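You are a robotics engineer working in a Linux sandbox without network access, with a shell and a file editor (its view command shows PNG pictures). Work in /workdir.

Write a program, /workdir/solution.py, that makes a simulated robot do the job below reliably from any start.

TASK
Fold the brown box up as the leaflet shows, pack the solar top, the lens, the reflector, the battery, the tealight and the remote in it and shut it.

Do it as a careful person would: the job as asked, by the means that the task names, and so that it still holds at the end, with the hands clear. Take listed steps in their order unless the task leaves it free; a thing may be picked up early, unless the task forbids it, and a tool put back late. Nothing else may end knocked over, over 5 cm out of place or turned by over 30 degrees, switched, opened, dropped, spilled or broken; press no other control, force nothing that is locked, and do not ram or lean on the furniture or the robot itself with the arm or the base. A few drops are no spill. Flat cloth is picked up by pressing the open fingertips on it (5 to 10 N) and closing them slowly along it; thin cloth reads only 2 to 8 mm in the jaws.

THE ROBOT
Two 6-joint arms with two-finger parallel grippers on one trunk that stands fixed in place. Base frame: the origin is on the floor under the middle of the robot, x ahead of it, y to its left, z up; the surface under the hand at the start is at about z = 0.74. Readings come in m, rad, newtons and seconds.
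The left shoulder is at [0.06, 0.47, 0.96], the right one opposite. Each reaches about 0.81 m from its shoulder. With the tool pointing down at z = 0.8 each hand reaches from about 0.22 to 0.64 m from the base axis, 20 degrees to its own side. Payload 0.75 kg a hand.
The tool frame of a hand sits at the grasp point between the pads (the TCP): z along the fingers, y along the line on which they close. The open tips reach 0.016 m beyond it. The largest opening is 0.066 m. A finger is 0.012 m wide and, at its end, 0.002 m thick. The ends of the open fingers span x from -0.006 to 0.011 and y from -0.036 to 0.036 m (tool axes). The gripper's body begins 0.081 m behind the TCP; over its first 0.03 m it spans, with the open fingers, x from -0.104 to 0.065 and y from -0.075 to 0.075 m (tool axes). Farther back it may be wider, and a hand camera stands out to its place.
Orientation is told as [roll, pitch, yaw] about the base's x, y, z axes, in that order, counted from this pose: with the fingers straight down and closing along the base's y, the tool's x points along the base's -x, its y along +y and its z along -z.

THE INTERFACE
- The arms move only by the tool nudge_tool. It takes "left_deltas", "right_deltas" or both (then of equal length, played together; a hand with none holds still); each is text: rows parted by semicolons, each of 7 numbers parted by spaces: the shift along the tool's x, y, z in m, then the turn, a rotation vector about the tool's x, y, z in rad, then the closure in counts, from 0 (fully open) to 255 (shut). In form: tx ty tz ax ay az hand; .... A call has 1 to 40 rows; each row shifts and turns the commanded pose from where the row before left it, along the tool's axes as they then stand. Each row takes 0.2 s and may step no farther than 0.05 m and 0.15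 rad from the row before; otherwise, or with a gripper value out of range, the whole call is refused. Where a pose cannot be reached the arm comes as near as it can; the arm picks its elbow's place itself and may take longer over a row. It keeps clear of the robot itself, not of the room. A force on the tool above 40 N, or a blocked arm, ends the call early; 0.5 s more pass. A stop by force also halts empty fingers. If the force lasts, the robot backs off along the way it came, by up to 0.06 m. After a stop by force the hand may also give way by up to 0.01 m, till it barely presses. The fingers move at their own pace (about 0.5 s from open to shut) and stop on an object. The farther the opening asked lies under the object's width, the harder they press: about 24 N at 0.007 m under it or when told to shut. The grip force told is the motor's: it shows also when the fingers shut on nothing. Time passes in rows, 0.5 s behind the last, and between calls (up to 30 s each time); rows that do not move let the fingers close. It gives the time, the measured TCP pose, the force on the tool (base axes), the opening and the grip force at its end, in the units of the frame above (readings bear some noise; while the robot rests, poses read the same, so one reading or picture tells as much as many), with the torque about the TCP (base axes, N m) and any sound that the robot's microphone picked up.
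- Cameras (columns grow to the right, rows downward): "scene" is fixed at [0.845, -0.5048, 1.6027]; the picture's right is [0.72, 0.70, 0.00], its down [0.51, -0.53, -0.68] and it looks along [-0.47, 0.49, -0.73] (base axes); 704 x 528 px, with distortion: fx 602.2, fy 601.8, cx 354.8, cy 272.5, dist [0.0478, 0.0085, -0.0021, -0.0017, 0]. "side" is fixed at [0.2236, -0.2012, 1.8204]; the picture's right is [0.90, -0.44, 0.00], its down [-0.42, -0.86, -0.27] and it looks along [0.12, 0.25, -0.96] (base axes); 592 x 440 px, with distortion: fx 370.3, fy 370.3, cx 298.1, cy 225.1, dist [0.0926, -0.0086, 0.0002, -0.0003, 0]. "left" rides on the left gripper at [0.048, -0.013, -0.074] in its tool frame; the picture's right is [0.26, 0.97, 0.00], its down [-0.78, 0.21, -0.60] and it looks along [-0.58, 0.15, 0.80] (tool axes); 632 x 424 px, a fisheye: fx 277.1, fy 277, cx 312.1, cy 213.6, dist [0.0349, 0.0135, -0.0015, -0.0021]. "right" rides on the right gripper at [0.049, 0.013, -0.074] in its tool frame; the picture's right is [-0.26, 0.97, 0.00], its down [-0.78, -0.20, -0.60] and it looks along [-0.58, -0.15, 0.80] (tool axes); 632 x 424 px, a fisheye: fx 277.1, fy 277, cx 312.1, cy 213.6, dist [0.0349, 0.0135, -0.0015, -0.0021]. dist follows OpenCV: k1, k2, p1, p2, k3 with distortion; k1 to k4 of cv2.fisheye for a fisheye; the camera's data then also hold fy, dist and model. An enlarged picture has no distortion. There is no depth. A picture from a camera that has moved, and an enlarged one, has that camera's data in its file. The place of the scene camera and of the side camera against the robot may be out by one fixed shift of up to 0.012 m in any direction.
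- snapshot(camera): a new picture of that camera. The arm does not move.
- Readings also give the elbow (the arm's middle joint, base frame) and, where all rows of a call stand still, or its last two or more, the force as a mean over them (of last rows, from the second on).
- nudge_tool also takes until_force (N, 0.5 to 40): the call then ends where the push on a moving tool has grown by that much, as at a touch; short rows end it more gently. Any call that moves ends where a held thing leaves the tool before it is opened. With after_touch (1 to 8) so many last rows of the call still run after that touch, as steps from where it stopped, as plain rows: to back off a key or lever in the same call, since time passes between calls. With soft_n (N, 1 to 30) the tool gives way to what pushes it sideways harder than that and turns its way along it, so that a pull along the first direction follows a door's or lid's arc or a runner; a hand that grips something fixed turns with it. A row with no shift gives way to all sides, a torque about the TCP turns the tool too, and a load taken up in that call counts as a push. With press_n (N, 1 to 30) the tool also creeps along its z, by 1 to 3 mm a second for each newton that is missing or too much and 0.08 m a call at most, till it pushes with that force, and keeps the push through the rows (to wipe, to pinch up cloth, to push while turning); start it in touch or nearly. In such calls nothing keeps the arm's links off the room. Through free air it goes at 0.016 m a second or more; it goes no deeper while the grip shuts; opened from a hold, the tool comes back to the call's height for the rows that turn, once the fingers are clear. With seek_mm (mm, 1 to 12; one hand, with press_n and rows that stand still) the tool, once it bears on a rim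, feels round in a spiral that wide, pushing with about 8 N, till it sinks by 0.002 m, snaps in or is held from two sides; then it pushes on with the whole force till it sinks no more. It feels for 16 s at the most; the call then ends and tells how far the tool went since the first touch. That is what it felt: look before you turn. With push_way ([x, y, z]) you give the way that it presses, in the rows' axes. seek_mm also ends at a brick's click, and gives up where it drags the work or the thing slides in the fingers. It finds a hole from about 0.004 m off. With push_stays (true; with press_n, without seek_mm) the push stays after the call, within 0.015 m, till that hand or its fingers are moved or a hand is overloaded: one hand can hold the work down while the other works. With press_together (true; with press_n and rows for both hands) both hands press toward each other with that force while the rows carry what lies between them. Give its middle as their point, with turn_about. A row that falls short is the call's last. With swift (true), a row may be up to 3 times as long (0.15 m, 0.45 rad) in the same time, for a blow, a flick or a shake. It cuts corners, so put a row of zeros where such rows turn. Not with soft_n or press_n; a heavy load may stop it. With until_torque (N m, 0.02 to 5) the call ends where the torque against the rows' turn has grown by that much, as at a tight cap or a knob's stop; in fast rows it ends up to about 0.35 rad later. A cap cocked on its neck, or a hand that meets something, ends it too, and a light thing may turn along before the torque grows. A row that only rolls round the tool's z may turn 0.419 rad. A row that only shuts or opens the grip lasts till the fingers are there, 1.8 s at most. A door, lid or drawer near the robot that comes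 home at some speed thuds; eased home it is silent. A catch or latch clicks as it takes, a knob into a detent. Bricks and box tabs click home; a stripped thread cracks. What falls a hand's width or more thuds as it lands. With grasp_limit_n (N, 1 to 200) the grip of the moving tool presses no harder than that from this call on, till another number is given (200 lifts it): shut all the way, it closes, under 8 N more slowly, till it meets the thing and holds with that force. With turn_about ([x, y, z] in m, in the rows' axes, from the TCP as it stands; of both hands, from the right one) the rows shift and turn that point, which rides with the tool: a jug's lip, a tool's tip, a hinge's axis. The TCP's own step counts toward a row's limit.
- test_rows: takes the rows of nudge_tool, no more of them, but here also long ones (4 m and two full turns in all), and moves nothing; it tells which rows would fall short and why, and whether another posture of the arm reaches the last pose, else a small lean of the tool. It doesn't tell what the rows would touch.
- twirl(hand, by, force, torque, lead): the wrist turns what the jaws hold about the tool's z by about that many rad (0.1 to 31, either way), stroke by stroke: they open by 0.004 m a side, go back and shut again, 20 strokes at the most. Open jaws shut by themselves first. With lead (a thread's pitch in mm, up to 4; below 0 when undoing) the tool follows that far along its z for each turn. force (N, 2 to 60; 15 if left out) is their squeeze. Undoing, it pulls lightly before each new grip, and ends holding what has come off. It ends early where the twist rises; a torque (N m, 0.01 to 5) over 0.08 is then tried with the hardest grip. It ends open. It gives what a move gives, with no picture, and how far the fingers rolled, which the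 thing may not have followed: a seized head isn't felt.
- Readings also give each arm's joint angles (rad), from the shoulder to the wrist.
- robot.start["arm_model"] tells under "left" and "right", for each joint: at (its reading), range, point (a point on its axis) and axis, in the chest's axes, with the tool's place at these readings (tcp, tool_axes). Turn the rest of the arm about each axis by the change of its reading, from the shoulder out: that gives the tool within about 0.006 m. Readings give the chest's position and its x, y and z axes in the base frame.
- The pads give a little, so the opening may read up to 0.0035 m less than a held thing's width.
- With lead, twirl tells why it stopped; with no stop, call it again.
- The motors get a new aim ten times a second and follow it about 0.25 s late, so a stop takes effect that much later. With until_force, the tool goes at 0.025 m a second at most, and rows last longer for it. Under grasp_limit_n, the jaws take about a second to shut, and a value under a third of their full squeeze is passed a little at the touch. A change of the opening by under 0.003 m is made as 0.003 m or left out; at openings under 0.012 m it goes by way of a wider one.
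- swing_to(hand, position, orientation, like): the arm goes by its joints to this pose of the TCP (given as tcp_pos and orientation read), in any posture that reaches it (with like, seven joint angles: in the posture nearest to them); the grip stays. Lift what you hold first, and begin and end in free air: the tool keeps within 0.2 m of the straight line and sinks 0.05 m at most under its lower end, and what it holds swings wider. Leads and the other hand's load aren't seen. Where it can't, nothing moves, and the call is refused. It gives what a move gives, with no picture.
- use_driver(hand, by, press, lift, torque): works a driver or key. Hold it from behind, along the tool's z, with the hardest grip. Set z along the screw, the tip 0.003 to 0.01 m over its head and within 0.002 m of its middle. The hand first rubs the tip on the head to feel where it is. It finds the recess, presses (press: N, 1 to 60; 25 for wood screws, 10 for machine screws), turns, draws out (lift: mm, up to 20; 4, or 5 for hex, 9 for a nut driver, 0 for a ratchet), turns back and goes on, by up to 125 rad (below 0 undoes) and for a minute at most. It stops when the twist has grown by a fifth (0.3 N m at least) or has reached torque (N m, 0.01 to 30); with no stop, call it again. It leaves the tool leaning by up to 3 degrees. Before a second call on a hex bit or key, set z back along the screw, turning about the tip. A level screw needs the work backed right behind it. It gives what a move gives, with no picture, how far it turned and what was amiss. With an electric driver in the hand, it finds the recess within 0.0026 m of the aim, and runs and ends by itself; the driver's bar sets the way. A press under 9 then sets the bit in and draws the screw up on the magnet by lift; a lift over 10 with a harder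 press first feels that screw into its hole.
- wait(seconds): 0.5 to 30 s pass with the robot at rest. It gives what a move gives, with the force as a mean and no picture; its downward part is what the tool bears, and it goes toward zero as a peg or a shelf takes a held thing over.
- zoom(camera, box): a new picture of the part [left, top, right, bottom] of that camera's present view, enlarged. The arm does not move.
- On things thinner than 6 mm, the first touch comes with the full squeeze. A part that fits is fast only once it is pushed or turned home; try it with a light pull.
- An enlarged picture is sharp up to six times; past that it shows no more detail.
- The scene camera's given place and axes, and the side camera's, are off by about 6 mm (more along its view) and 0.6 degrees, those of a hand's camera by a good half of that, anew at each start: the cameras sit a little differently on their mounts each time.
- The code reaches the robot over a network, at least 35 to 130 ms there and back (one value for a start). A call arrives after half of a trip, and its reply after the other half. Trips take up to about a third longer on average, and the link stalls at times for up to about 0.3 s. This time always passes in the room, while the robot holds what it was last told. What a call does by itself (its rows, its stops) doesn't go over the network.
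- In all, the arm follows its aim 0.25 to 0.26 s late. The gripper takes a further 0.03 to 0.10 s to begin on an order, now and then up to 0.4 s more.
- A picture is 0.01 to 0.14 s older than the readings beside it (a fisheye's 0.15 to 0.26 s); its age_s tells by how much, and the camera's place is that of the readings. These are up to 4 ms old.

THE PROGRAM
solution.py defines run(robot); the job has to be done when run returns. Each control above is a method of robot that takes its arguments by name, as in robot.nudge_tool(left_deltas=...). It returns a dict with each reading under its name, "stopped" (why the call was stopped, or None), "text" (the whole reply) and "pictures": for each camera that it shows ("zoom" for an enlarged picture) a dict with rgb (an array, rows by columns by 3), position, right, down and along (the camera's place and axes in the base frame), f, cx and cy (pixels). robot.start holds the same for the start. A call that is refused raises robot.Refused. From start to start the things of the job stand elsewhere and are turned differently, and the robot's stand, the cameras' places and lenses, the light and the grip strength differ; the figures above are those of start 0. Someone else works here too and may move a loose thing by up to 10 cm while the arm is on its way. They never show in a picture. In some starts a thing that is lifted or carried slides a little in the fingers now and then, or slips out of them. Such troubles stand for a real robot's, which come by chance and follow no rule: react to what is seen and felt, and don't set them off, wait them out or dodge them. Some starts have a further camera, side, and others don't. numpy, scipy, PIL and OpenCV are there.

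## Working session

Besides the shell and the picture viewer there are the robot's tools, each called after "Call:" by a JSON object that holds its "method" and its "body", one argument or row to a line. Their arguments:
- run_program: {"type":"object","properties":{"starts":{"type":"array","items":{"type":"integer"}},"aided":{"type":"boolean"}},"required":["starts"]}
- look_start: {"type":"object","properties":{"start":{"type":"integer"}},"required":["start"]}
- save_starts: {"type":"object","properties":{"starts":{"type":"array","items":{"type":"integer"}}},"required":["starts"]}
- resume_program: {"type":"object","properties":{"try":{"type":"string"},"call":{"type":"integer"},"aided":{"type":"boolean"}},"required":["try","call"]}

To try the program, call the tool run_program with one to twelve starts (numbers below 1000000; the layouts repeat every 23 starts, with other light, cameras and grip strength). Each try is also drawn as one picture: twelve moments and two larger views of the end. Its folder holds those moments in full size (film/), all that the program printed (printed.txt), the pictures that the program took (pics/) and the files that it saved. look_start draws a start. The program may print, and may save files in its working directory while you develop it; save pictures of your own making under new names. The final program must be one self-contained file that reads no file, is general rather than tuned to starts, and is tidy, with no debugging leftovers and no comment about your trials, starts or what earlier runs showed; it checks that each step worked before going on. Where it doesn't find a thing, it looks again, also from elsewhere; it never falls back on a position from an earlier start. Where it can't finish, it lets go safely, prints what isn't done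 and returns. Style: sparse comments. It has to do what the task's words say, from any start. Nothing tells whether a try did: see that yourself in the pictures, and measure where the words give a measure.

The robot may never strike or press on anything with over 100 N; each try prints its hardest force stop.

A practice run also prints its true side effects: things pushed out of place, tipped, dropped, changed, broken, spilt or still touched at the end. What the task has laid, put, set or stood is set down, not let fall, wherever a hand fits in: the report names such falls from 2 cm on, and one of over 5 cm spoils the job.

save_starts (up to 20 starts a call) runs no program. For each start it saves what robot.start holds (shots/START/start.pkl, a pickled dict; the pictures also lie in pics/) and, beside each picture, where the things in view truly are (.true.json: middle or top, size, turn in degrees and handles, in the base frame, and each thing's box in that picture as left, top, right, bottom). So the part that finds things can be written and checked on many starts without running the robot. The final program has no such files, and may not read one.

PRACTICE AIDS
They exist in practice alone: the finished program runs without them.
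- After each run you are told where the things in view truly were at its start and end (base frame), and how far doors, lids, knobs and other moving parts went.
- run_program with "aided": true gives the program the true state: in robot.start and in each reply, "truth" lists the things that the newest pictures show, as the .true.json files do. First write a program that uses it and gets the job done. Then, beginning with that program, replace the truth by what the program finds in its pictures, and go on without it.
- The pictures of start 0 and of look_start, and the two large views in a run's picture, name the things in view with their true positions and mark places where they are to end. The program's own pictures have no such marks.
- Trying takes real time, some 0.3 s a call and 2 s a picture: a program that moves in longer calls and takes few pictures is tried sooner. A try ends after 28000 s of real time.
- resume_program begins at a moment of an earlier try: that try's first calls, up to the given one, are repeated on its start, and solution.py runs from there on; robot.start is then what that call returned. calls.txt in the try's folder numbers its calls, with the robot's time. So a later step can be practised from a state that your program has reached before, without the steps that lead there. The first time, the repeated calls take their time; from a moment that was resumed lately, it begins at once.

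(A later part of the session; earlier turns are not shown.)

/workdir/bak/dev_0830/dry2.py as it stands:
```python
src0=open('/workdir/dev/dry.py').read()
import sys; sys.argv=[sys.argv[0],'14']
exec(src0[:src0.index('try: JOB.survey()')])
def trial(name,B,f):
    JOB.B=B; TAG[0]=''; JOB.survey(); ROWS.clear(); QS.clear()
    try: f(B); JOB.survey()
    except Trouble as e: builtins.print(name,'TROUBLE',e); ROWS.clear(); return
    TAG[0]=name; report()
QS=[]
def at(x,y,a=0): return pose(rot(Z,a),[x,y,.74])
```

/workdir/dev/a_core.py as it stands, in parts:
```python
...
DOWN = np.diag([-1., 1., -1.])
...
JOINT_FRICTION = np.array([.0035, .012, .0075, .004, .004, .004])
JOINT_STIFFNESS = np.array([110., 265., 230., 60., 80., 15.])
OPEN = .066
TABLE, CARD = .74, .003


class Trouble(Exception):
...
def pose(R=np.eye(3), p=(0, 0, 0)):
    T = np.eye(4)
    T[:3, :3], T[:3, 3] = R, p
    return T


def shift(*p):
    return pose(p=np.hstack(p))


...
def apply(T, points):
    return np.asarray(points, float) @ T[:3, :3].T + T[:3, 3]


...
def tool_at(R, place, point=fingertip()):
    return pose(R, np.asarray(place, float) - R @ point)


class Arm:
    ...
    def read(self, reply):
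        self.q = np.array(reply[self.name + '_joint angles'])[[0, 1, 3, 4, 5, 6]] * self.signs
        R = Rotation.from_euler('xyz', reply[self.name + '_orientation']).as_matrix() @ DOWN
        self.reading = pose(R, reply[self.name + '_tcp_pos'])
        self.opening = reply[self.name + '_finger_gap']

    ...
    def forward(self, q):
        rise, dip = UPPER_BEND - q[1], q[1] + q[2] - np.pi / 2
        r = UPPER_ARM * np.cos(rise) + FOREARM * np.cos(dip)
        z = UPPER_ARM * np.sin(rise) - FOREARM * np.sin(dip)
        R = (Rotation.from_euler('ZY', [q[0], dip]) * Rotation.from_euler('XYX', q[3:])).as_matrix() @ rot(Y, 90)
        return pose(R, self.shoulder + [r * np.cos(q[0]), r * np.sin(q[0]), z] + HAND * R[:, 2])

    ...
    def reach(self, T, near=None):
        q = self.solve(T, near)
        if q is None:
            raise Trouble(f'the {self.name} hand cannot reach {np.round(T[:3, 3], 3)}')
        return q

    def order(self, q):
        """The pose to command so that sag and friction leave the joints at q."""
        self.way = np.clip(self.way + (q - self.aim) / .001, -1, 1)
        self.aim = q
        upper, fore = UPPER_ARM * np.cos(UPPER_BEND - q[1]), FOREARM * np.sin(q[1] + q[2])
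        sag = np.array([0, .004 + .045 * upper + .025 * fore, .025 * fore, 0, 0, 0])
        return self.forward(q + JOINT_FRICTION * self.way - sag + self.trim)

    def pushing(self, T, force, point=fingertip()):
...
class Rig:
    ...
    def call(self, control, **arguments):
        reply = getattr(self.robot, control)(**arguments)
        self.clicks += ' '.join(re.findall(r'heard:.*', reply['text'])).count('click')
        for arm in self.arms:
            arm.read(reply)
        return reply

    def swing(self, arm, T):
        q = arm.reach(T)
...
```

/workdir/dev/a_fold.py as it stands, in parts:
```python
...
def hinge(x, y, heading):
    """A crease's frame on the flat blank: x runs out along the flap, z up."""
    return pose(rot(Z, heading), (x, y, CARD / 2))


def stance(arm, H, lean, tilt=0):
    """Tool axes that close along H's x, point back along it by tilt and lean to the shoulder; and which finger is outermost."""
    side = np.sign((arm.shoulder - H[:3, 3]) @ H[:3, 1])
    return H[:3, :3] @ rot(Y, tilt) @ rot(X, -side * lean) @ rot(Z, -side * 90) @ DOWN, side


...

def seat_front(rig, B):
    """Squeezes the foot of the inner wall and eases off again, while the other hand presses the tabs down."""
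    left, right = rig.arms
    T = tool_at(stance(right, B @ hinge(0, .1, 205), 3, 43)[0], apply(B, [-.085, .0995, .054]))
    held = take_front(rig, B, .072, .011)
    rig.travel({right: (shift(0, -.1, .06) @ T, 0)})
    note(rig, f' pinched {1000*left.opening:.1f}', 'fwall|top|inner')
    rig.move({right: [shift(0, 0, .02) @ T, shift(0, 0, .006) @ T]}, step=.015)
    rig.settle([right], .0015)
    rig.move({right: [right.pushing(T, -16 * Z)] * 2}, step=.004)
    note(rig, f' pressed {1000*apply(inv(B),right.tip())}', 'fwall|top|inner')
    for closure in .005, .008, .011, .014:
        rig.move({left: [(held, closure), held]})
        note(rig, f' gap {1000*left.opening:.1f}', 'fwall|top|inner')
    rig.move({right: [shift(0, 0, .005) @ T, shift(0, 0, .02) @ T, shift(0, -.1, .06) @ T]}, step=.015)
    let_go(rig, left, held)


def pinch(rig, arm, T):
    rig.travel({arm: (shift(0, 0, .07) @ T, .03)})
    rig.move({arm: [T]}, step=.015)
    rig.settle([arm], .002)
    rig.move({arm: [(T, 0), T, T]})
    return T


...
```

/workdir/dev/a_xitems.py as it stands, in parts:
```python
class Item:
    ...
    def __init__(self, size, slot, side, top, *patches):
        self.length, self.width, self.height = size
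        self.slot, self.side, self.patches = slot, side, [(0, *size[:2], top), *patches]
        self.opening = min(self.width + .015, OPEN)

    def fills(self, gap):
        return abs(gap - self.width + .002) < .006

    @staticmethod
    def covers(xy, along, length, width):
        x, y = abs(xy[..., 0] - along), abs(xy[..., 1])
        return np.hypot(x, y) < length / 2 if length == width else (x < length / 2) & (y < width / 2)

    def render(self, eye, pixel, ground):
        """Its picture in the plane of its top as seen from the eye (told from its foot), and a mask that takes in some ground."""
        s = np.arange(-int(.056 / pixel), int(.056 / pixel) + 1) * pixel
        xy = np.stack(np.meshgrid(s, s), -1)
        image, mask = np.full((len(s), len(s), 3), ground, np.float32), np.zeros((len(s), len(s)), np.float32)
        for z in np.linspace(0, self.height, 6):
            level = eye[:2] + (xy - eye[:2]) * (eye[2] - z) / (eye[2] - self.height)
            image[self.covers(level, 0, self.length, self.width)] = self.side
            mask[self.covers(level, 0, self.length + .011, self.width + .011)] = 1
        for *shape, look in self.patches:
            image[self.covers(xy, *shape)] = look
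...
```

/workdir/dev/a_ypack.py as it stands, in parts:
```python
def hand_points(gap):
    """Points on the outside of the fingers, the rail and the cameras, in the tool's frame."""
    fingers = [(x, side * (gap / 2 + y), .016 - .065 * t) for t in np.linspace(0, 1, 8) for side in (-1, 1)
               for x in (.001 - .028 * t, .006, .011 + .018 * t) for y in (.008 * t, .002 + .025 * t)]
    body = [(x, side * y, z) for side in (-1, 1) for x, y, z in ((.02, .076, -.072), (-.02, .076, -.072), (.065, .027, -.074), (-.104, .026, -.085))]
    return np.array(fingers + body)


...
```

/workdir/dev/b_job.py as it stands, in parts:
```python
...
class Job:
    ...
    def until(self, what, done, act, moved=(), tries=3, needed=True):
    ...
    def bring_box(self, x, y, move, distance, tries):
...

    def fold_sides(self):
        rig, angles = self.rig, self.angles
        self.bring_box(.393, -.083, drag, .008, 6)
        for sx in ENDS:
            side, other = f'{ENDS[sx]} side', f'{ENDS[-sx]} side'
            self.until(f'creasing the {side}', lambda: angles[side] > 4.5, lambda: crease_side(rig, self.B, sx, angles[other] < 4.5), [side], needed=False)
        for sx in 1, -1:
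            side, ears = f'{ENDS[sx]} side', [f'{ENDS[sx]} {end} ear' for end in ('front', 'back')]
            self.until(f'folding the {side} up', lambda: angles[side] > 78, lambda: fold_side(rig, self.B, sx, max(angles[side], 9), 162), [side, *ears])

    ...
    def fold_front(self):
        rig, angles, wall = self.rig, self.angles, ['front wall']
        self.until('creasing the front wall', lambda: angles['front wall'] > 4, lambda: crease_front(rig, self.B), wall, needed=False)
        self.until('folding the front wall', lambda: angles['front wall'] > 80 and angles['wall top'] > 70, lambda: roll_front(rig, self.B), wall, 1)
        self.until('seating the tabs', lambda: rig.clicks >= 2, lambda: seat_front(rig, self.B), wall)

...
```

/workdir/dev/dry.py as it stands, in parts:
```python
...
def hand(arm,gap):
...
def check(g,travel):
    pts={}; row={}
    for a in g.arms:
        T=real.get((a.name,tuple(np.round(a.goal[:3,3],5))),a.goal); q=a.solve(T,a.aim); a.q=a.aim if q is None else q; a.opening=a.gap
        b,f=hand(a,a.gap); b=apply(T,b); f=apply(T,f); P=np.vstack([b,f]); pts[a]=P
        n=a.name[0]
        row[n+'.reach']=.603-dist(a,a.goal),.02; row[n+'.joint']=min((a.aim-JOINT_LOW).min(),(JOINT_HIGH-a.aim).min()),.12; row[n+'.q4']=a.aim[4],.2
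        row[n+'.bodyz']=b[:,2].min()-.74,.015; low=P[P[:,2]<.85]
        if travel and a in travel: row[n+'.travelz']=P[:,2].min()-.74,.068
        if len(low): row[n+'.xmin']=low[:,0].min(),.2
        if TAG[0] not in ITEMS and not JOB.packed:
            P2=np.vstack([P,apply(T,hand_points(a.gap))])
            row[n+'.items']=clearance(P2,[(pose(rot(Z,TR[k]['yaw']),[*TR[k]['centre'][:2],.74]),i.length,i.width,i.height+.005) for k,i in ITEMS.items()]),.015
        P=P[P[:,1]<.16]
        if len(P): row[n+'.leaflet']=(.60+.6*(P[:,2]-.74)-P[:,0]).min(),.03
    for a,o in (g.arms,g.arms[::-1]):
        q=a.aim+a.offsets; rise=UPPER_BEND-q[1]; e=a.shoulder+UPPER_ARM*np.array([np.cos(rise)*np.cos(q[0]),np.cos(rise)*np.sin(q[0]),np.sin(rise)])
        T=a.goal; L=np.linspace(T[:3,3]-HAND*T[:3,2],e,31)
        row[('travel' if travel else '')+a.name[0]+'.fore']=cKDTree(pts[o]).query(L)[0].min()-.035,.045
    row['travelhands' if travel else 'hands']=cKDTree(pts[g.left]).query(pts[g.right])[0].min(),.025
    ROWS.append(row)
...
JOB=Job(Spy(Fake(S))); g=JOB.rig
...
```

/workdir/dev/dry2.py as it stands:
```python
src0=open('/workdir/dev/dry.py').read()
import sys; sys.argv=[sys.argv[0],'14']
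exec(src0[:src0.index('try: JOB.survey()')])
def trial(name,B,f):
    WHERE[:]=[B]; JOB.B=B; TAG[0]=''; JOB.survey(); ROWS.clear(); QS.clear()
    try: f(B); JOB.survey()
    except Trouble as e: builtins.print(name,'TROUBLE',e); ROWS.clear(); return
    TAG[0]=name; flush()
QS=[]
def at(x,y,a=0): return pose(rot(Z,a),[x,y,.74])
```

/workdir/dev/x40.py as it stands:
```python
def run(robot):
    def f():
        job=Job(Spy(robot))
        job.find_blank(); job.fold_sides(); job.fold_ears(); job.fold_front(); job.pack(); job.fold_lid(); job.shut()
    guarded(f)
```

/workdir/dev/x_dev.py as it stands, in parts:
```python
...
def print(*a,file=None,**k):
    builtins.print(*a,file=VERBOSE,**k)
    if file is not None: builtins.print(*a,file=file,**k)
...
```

```bash
cd /workdir/dev
python3 - <<'EOF'
s=open('dry.py').read()
s=s.replace("        if len(low): row[n+'.xmin']=low[:,0].min(),.2\n","""        C=apply(a.goal,np.vstack(hand(a,a.gap))); row[n+'.keep']=np.maximum(C[:,0]-.172,C[:,2]-.83).min(),.03
""")
open('dry.py','w').write(s)
EOF
python3 dry.py 14 | grep keep
cat > /tmp/d.py <<'EOF'
exec(open('/workdir/dev/dry2.py').read())
src=open('/workdir/dev/a_fold.py').read()
f=src[src.index('def seat_front'):src.index('def pinch')]
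for h,lean,tilt,x in (205,3,43,-.085),(220,3,43,-.085),(220,10,40,-.075),(235,3,43,-.085),(235,10,38,-.075),(235,-10,43,-.075),(250,0,40,-.07),(220,0,36,-.07),(205,10,35,-.07):
    exec(f.replace('205), 3, 43',f'{h}), {lean}, {tilt}').replace('-.085',str(x)))
    trial(f'{h} {lean} {tilt} {x}',at(.395,-.092),lambda B:seat_front(g,B)); 
    T = tool_at(stance(g.right, JOB.B @ hinge(0, .1, h), lean, tilt)[0], apply(JOB.B, [x, .0995, .054])); builtins.print('      q',np.round(g.right.reach(T),2).tolist())
EOF
python3 /tmp/d.py
```

```text
  creasing the near side l.keep=0.015 r.leaflet=0.030
  creasing the far side l.keep=0.007
  folding the near side up l.keep=0.008
  seating the tabs r.keep=-0.001
  creasing the near wing r.keep=0.030 r.travelz=0.068
  folding the near wing in r.keep=0.023
  205 3 43 -0.085 r.keep=0.001
      q [1.29, 0.61, 1.77, -1.28, 0.52, 0.34]
  220 3 43 -0.085 l.fore=0.042 r.keep=0.003
      q [1.22, 0.56, 1.88, -1.58, 0.3, 0.4]
  220 10 40 -0.075 hands=0.022 l.fore=0.027 r.keep=0.016 r.q4=0.017
      q [1.12, 0.55, 1.88, -1.52, 0.1, 0.27]
  235 3 43 -0.085 l.fore=0.037 r.keep=0.029 r.q4=0.108
      q [1.15, 0.54, 1.92, -1.87, 0.19, -2.69]
  235 10 38 -0.075 l.fore=0.028 r.joint=0.114
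      q [1.18, 0.57, 1.81, -1.16, 0.34, 2.89]
  235 -10 43 -0.075 hands=0.011 l.fore=0.022 r.q4=0.146
      q [1.0, 0.56, 1.91, 2.08, 0.17, -0.49]
  250 0 40 -0.07 hands=0.013 l.fore=0.014 r.q4=0.155
      q [1.0, 0.56, 1.85, 1.25, 0.15, 0.15]
  220 0 36 -0.07 hands=0.021 l.fore=0.021 r.keep=0.017
      q [1.18, 0.59, 1.75, -0.89, 0.36, -0.32]
  205 10 35 -0.07 hands=0.014 l.fore=0.022 r.keep=0.028
      q [1.17, 0.58, 1.76, -0.88, 0.33, -0.12]
```

```bash
cd /workdir/dev; grep -h "other arm\|as far as" ../runs/05[3-9]*/verbose.txt ../runs/06*/verbose.txt | grep -v "robot's body" | sed 's/.*TEXT/TEXT/' | cut -c1-200 | head; python3 - <<'EOF'
s=open('a_core.py').read()
s=s.replace("""OPEN = .066
""","""OPEN = .066
HAND_BODY = np.array([(x, side * y, z) for side in (-1, 1) for x, y, z in (
    (.02, .076, -.072), (-.02, .076, -.072), (.02, .076, -.1), (-.02, .076, -.1), (.065, .027, -.074), (-.104, .026, -.085))])
""")
s=s.replace('''        """The pose to command so that sag and friction leave the joints at q."""''','''        """The pose to command so that sag and friction leave the joints at q, but short of the robot's platform."""''')
s=s.replace("""        return self.forward(q + JOINT_FRICTION * self.way - sag + self.trim)
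""","""        T = self.forward(q + JOINT_FRICTION * self.way - sag + self.trim)
        x, _, z = apply(T, HAND_BODY).T
        return shift(max(0, *np.interp(z, [.825, .87, .9], [.174, .16, 0]) - x), 0, 0) @ T
""")
s=s.replace("""        for arm in self.arms:
            arm.read(reply)
        return reply
""","""        for arm in self.arms:
            arm.read(reply)
            arm.astray |= bool(reply['stopped']) or f'{arm.name} hand out of reach' in reply['text']
        return reply
""")
s=s.replace("""            for arm in self.arms:
                arm.astray = True
""","")
open('a_core.py','w').write(s)
s=open('a_ypack.py').read()
s=s.replace("""    body = [(x, side * y, z) for side in (-1, 1) for x, y, z in ((.02, .076, -.072), (-.02, .076, -.072), (.065, .027, -.074), (-.104, .026, -.085))]
    return np.array(fingers + body)""","    return np.vstack([fingers, HAND_BODY])")
open('a_ypack.py','w').write(s)
s=open('b_job.py').read()
s=s.replace("""        self.bring_box(.393, -.083, drag, .008, 6)
""","""        self.bring_box(.397 + self.misread(rig.left), -.083, drag, .007, 6)
""")
s=s.replace("""    def fold_sides(self):
""","""    @staticmethod
    def misread(arm):
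        \"\"\"By how much the robot takes that hand to be nearer to its platform than it is.\"\"\"
        T = pose(DOWN, (.25, 0, .8))
        return np.clip((T - arm.forward(arm.reach(T)))[0, 3], 0, .018)

    def fold_sides(self):
""")
s=s.replace("""        self.until('creasing the front wall',""","""        self.bring_box(.408 + self.misread(rig.right), -.092, drag, .009, 4)
        self.until('creasing the front wall',""")
open('b_job.py','w').write(s)
EOF
python3 dry.py 14; sed -i 's/np.clip((T - arm.forward(arm.reach(T)))\[0, 3\], 0, .018)/np.clip((T - arm.forward(arm.reach(T)))[0, 3], .018, .018)/' b_job.py; python3 dry.py 14 .005 0 0 | head -12;  sed -i 's/\[0, 3\], .018, .018)/[0, 3], 0, .018)/' b_job.py
```

```text
TEXT 366 nudge_tool right hand out of reach, approached as far as the arm can: row 8 (row 8: the arm would meet the other arm; short by 0.011 m and 0.0 rad)
TEXT 367 nudge_tool right hand out of reach, approached as far as the arm can: row 1 (row 1: the arm would meet the other arm; short by 0.013 m and 0.035 rad)
TEXT 376 nudge_tool right hand out of reach, approached as far as the arm can: row 3 (row 3: the arm would meet the other arm; short by 0.005 m and 0.017 rad)
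  creasing the near side l.keep=0.019 r.joint=0.117 r.leaflet=0.026
  creasing the far side l.keep=0.010
  folding the near side up l.keep=0.012
  folding the front wall hands=0.025 l.items=0.007
  seating the tabs r.keep=0.012
  creasing the far wing l.joint=0.078 r.travelz=0.066
  creasing the near wing r.keep=0.030 r.travelz=0.068
  folding the near wing in r.keep=0.023
  folding the flap in l.joint=0.108
467 calls
  creasing the near side r.joint=0.006 r.leaflet=0.003 r.reach=0.010
  creasing the far side r.leaflet=0.026
  folding the far side up r.joint=0.086 r.leaflet=0.010
  folding the front wall hands=0.025 l.items=0.007
  seating the tabs l.fore=0.045 l.joint=0.077 l.reach=0.016 r.keep=0.027
  creasing the far wing l.joint=0.064 r.travelz=0.066
  creasing the near wing r.travelz=0.068
  folding the near wing in r.keep=0.028
  folding the flap in l.joint=0.096
470 calls
```

```bash
cd /workdir; sed -n '/^def seat/,/^def /p' runs/039_start7/solution.py | head -20; sed -n '/## folding the flap in 0/,/## shutting/p' runs/061_start26/verbose.txt | cut -c1-150;  sed -n '/## shutting/,$p' runs/061_start26/verbose.txt | cut -c1-170
```

```text
## folding the flap in 0 call 630
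folding the flap in  tilted fwall=89.6 walltop=83.7 innerwall=96.8 [0.396, 0.201] 179.0 tilt 11
 lowered fwall=90.3 walltop=83.7 innerwall=96.8 [0.399, 0.199] 180.0
 a 14 e -8.6 10.3 b 5.2 -6.2 Nside=89.9 Nlidwing=94.7 Flidwing=100.3 [0.399, 0.204] 179.0
 a 24 e -2.4 3.6 b 5.4 -9.2 Nside=89.9 Nlidwing=94.7 Flidwing=100.3 [0.399, 0.204] 179.0
 a 34 e 1.0 0.4 b 3.2 -10.3 Nside=89.9 Nlidwing=94.7 Flidwing=100.3 [0.399, 0.204] 179.0
 a 44 e -0.3 0.0 b 1.5 -10.7 Nside=89.9 Nlidwing=94.7 Flidwing=100.3 [0.399, 0.204] 179.0
 a 54 e -0.5 0.9 b -0.0 -11.3 Nside=89.9 Nlidwing=94.7 Flidwing=100.3 [0.399, 0.204] 179.0
 a 64 e -1.3 3.2 b -1.2 -13.0 Nside=89.9 Nlidwing=94.7 Flidwing=100.3 [0.399, 0.203] 179.0
 a 74 e -1.2 -0.8 b -2.7 -12.1 Nside=89.9 Nlidwing=94.7 Flidwing=100.3 [0.399, 0.202] 179.0
 a 84 e -1.7 -1.1 b -3.8 -10.8 Nside=89.9 Nlidwing=94.7 Flidwing=100.3 [0.399, 0.202] 179.0
 a 94 e -2.0 -0.1 b -4.4 -9.9 Nside=89.9 Nlidwing=94.7 Flidwing=100.3 [0.399, 0.202] 179.0
 a 106 e -2.9 -0.3 b -4.6 -8.6 Nside=89.9 Nlidwing=94.7 Flidwing=100.3 [0.399, 0.202] 179.0
 a 106 e -0.6 0.1 b -4.3 -8.7 Nside=89.9 Nlidwing=94.7 Flidwing=100.2 [0.399, 0.202] 179.0
 a 106 e -0.6 0.1 b -3.9 -8.7 Nside=89.9 Nlidwing=94.7 Flidwing=100.2 [0.399, 0.202] 179.0
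 q86 [4 -0 0.4] @0.403,0.203,-1
## folding the flap in 1 call 667
folding the flap in 1 tilted fwall=89.6 walltop=82.5 innerwall=98.0 [0.4, 0.207] 179.0 tilt 12
 lowered fwall=90.0 walltop=82.7 innerwall=97.8 lid=1.2 [0.401, 0.204] 180.0
 a 14 e -2.1 1.7 b 1.3 -1.0 Nside=89.8 Nlidwing=94.7 lidflap=15.2 Flidwing=100.2 [0.4, 0.207] 180.0
 a 24 e -0.8 1.7 b 1.6 -2.2 Nside=89.8 Nlidwing=94.7 lidflap=23.3 Flidwing=100.2 [0.4, 0.207] 180.0
 a 34 e 0.1 -0.0 b 1.1 -2.5 Nside=89.8 Nlidwing=94.7 lidflap=30.7 Flidwing=100.2 [0.4, 0.207] 180.0
 a 44 e -0.2 -1.1 b 0.8 -2.0 Nside=89.8 Nlidwing=94.7 lidflap=39.9 Flidwing=100.2 [0.4, 0.207] 180.0
 a 54 e 0.5 1.4 b 0.1 -2.9 Nside=89.8 Nlidwing=94.7 lidflap=50.1 Flidwing=100.2 [0.401, 0.207] 180.0
 a 64 e 0.9 -0.2 b -0.9 -2.8 Nside=89.8 Nlidwing=94.7 lidflap=56.9 Flidwing=100.2 [0.401, 0.206] 180.0
 a 74 e 0.2 -0.5 b -1.5 -2.3 Nside=89.8 Nlidwing=94.7 lidflap=65.2 Flidwing=100.2 [0.401, 0.206] 180.0
 a 84 e 0.7 0.1 b -2.3 -2.1 Nside=89.8 Nlidwing=94.7 lidflap=75.3 Flidwing=100.2 [0.401, 0.206] 180.0
 a 94 e -0.3 -0.8 b -2.5 -1.2 Nside=89.8 Nlidwing=94.7 lidflap=82.9 Flidwing=100.2 [0.401, 0.206] 180.0
 a 106 e -0.7 -0.0 b -2.3 -0.6 Nside=89.8 Nlidwing=94.7 lidflap=95.9 Flidwing=100.2 [0.401, 0.206] 180.0
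 a 106 e -0.5 0.6 b -2.0 -1.0 Nside=89.8 Nlidwing=94.7 lidflap=96.4 Flidwing=100.2 [0.401, 0.206] 180.0
 a 106 e -2.3 -0.7 b -0.6 -0.6 Nside=89.8 Nlidwing=94.7 lidflap=94.6 Flidwing=100.2 [0.401, 0.206] 180.0
 q87 [4 0 -0.3] flap=52/54 @0.405,0.206,-0
## shutting the lid 0 call 701
## shutting the lid 0 call 701
shutting the lid  tilted fwall=89.6 walltop=82.3 innerwall=98.2 lidflap=53.7 [0.399, 0.211] 179.0 tilt 12
 lowered fwall=90.2 walltop=82.3 innerwall=98.2 lid=5.9 Nlidwing=94.6 lidflap=54.0 [0.401, 0.208] -180.0
 lid 60.0 fwall=90.5 walltop=83.3 innerwall=97.2 lid=13.6 Nlidwing=94.6 lidflap=53.5 [0.401, 0.208] -180.0
 lid 115.0 fwall=90.5 walltop=83.3 innerwall=97.2 lid=24.2 Nlidwing=94.6 lidflap=53.5 [0.401, 0.208] -180.0
 a 85 e [-1.   0.1] fwall=89.5 walltop=82.6 innerwall=96.5 lid=14.1 Nlidwing=94.6 lidflap=53.4 [0.401, 0.207] 180.0
 a 100 e [-1.5  2.1] fwall=89.5 walltop=82.6 innerwall=96.5 lid=16.0 Nlidwing=94.6 lidflap=53.4 [0.401, 0.207] 180.0
 a 110 e [-1.8  0.9] fwall=89.5 walltop=82.6 innerwall=96.5 bwall=90.5 lid=21.4 Nlidwing=94.6 [0.401, 0.207] 180.0
 a 125 e [-2.2 -0.1] fwall=89.5 walltop=82.5 innerwall=96.6 bwall=90.5 lid=35.3 [0.4, 0.208] 179.0
 a 135 e [ 0.1 -0.5] fwall=89.5 walltop=82.5 innerwall=96.6 bwall=90.5 lid=43.5 [0.4, 0.208] 179.0
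 a 145 e [-1.3 -3.8] fwall=89.5 walltop=82.5 innerwall=96.6 bwall=90.5 lid=57.5 [0.4, 0.208] 179.0
 a 153 e [ 0.9 -4. ] fwall=89.5 walltop=82.5 innerwall=96.6 bwall=90.5 lidflap=53.4 [0.401, 0.209] 179.0
 a 153 e [ 0.7 -4.7] fwall=89.5 walltop=82.5 innerwall=96.6 bwall=90.5 lidflap=53.4 [0.402, 0.209] 180.0
 caught [ 0.5 -0.3  1.3] fwall=89.5 walltop=82.5 innerwall=96.6 bwall=90.5 lid=69.0 lidflap=53.4 [0.402, 0.21] 180.0
 t 19 55 [ 3.  -1.7] [ 3.8 -6.7] gap 45 46 fwall=89.5 walltop=82.5 innerwall=96.6 bwall=90.5 lid=70.4 lidflap=54.9 [0.402, 0.21] 180.0
 t 19 72 [ 0.6 -3.4] [-1.7 -3.3] gap 42 43 fwall=89.5 walltop=82.5 innerwall=96.6 bwall=85.9 lid=76.6 lidflap=59.3 [0.402, 0.207] 180.0
 t 18 87 [-0.9 -0.6] [-1.3 -4.2] gap 38 40 fwall=89.5 walltop=82.5 innerwall=96.6 bwall=85.9 lid=76.8 lidflap=76.5 [0.402, 0.207] 180.0
 t 17 98 [-1.2  0.8] [-1.4 -4.2] gap 35 35 fwall=89.5 walltop=82.5 innerwall=96.6 bwall=85.9 lid=76.9 lidflap=91.5 [0.402, 0.207] 180.0
 t 16 104 [-2.5  1.2] [-1.4 -3. ] gap 33 35 fwall=89.5 walltop=82.5 innerwall=96.6 bwall=86.0 lid=77.6 lidflap=97.7 [0.402, 0.207] 180.0
 t 16 104 [-1.2 -0.9] [-1.  -3.8] gap 33 34 fwall=89.5 walltop=82.5 innerwall=96.6 bwall=86.1 lid=78.4 lidflap=97.8 [0.402, 0.207] 179.0
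 t 13 103 [-1.7  1.6] [-0.8 -3.5] gap 34 34 fwall=89.5 walltop=82.5 innerwall=96.6 bwall=86.3 lid=79.9 lidflap=96.7 [0.402, 0.206] 179.0
 t 10 101 [ 0.2 -0.5] [-0.8 -3.4] gap 34 34 fwall=89.5 walltop=82.5 innerwall=96.6 bwall=86.7 lid=83.0 lidflap=92.7 [0.402, 0.206] 179.0
 out fwall=89.5 walltop=82.5 innerwall=96.6 bwall=86.7 lidflap=90.9 [0.402, 0.206] 179.0
 pressed fwall=89.5 walltop=82.5 innerwall=96.6 bwall=87.5 lidflap=87.9 [0.402, 0.206] 179.0
 off fwall=89.5 walltop=82.5 innerwall=96.6 bwall=87.5 lidflap=87.6 [0.402, 0.206] 179.0
 eased fwall=89.5 walltop=82.5 innerwall=96.6 bwall=87.5 lid=92.1 lidflap=87.5 [0.402, 0.206] 179.0
 free walltop=82.5 bwall=87.5 lid=92.1 Nlidwing=94.6 Flidwing=100.2 [0.402, 0.206] 179.0
 q91 [3 -1 0.4] bwall=89/0 lid=90/92 flap=88/88 @0.405,0.205,-1
```

View /workdir/runs/061_start26/film.png

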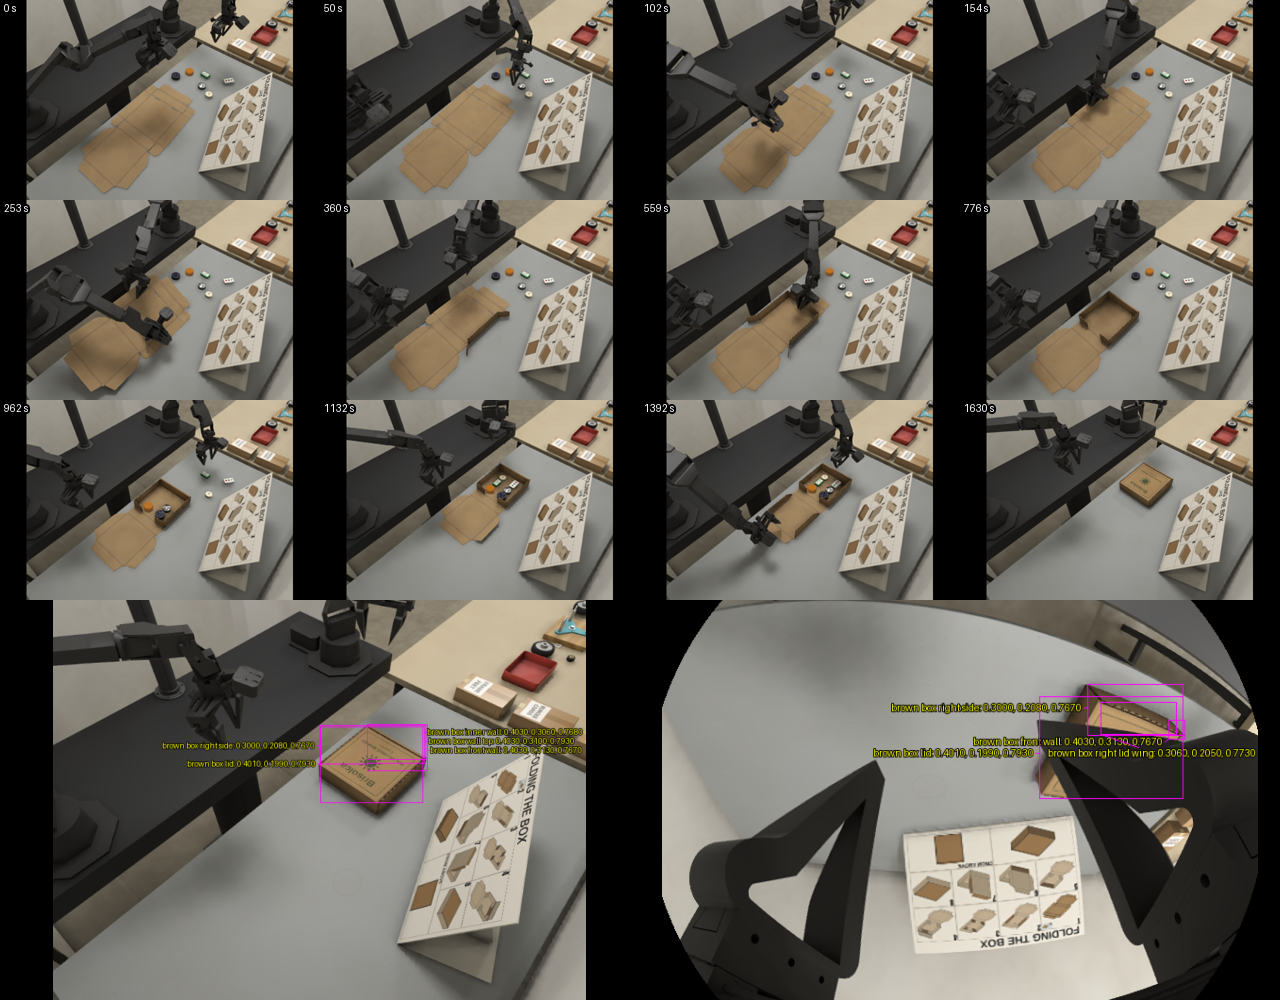

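```bash
cd /workdir && wc -l dev/a_*.py dev/b_job.py dev/x_dev.py dev/x40.py && cat dev/mk.sh
```

```text
  267 dev/a_core.py
  488 dev/a_fold.py
  131 dev/a_vis.py
  192 dev/a_wtrack.py
   71 dev/a_xitems.py
   83 dev/a_ypack.py
  240 dev/b_job.py
  168 dev/x_dev.py
    5 dev/x40.py
 1645 total
#!/bin/bash
cd /workdir/dev; cat a_*.py b_*.py x_dev.py "$@" > ../solution.py; python3 -c "import ast;ast.parse(open('../solution.py').read())"
```

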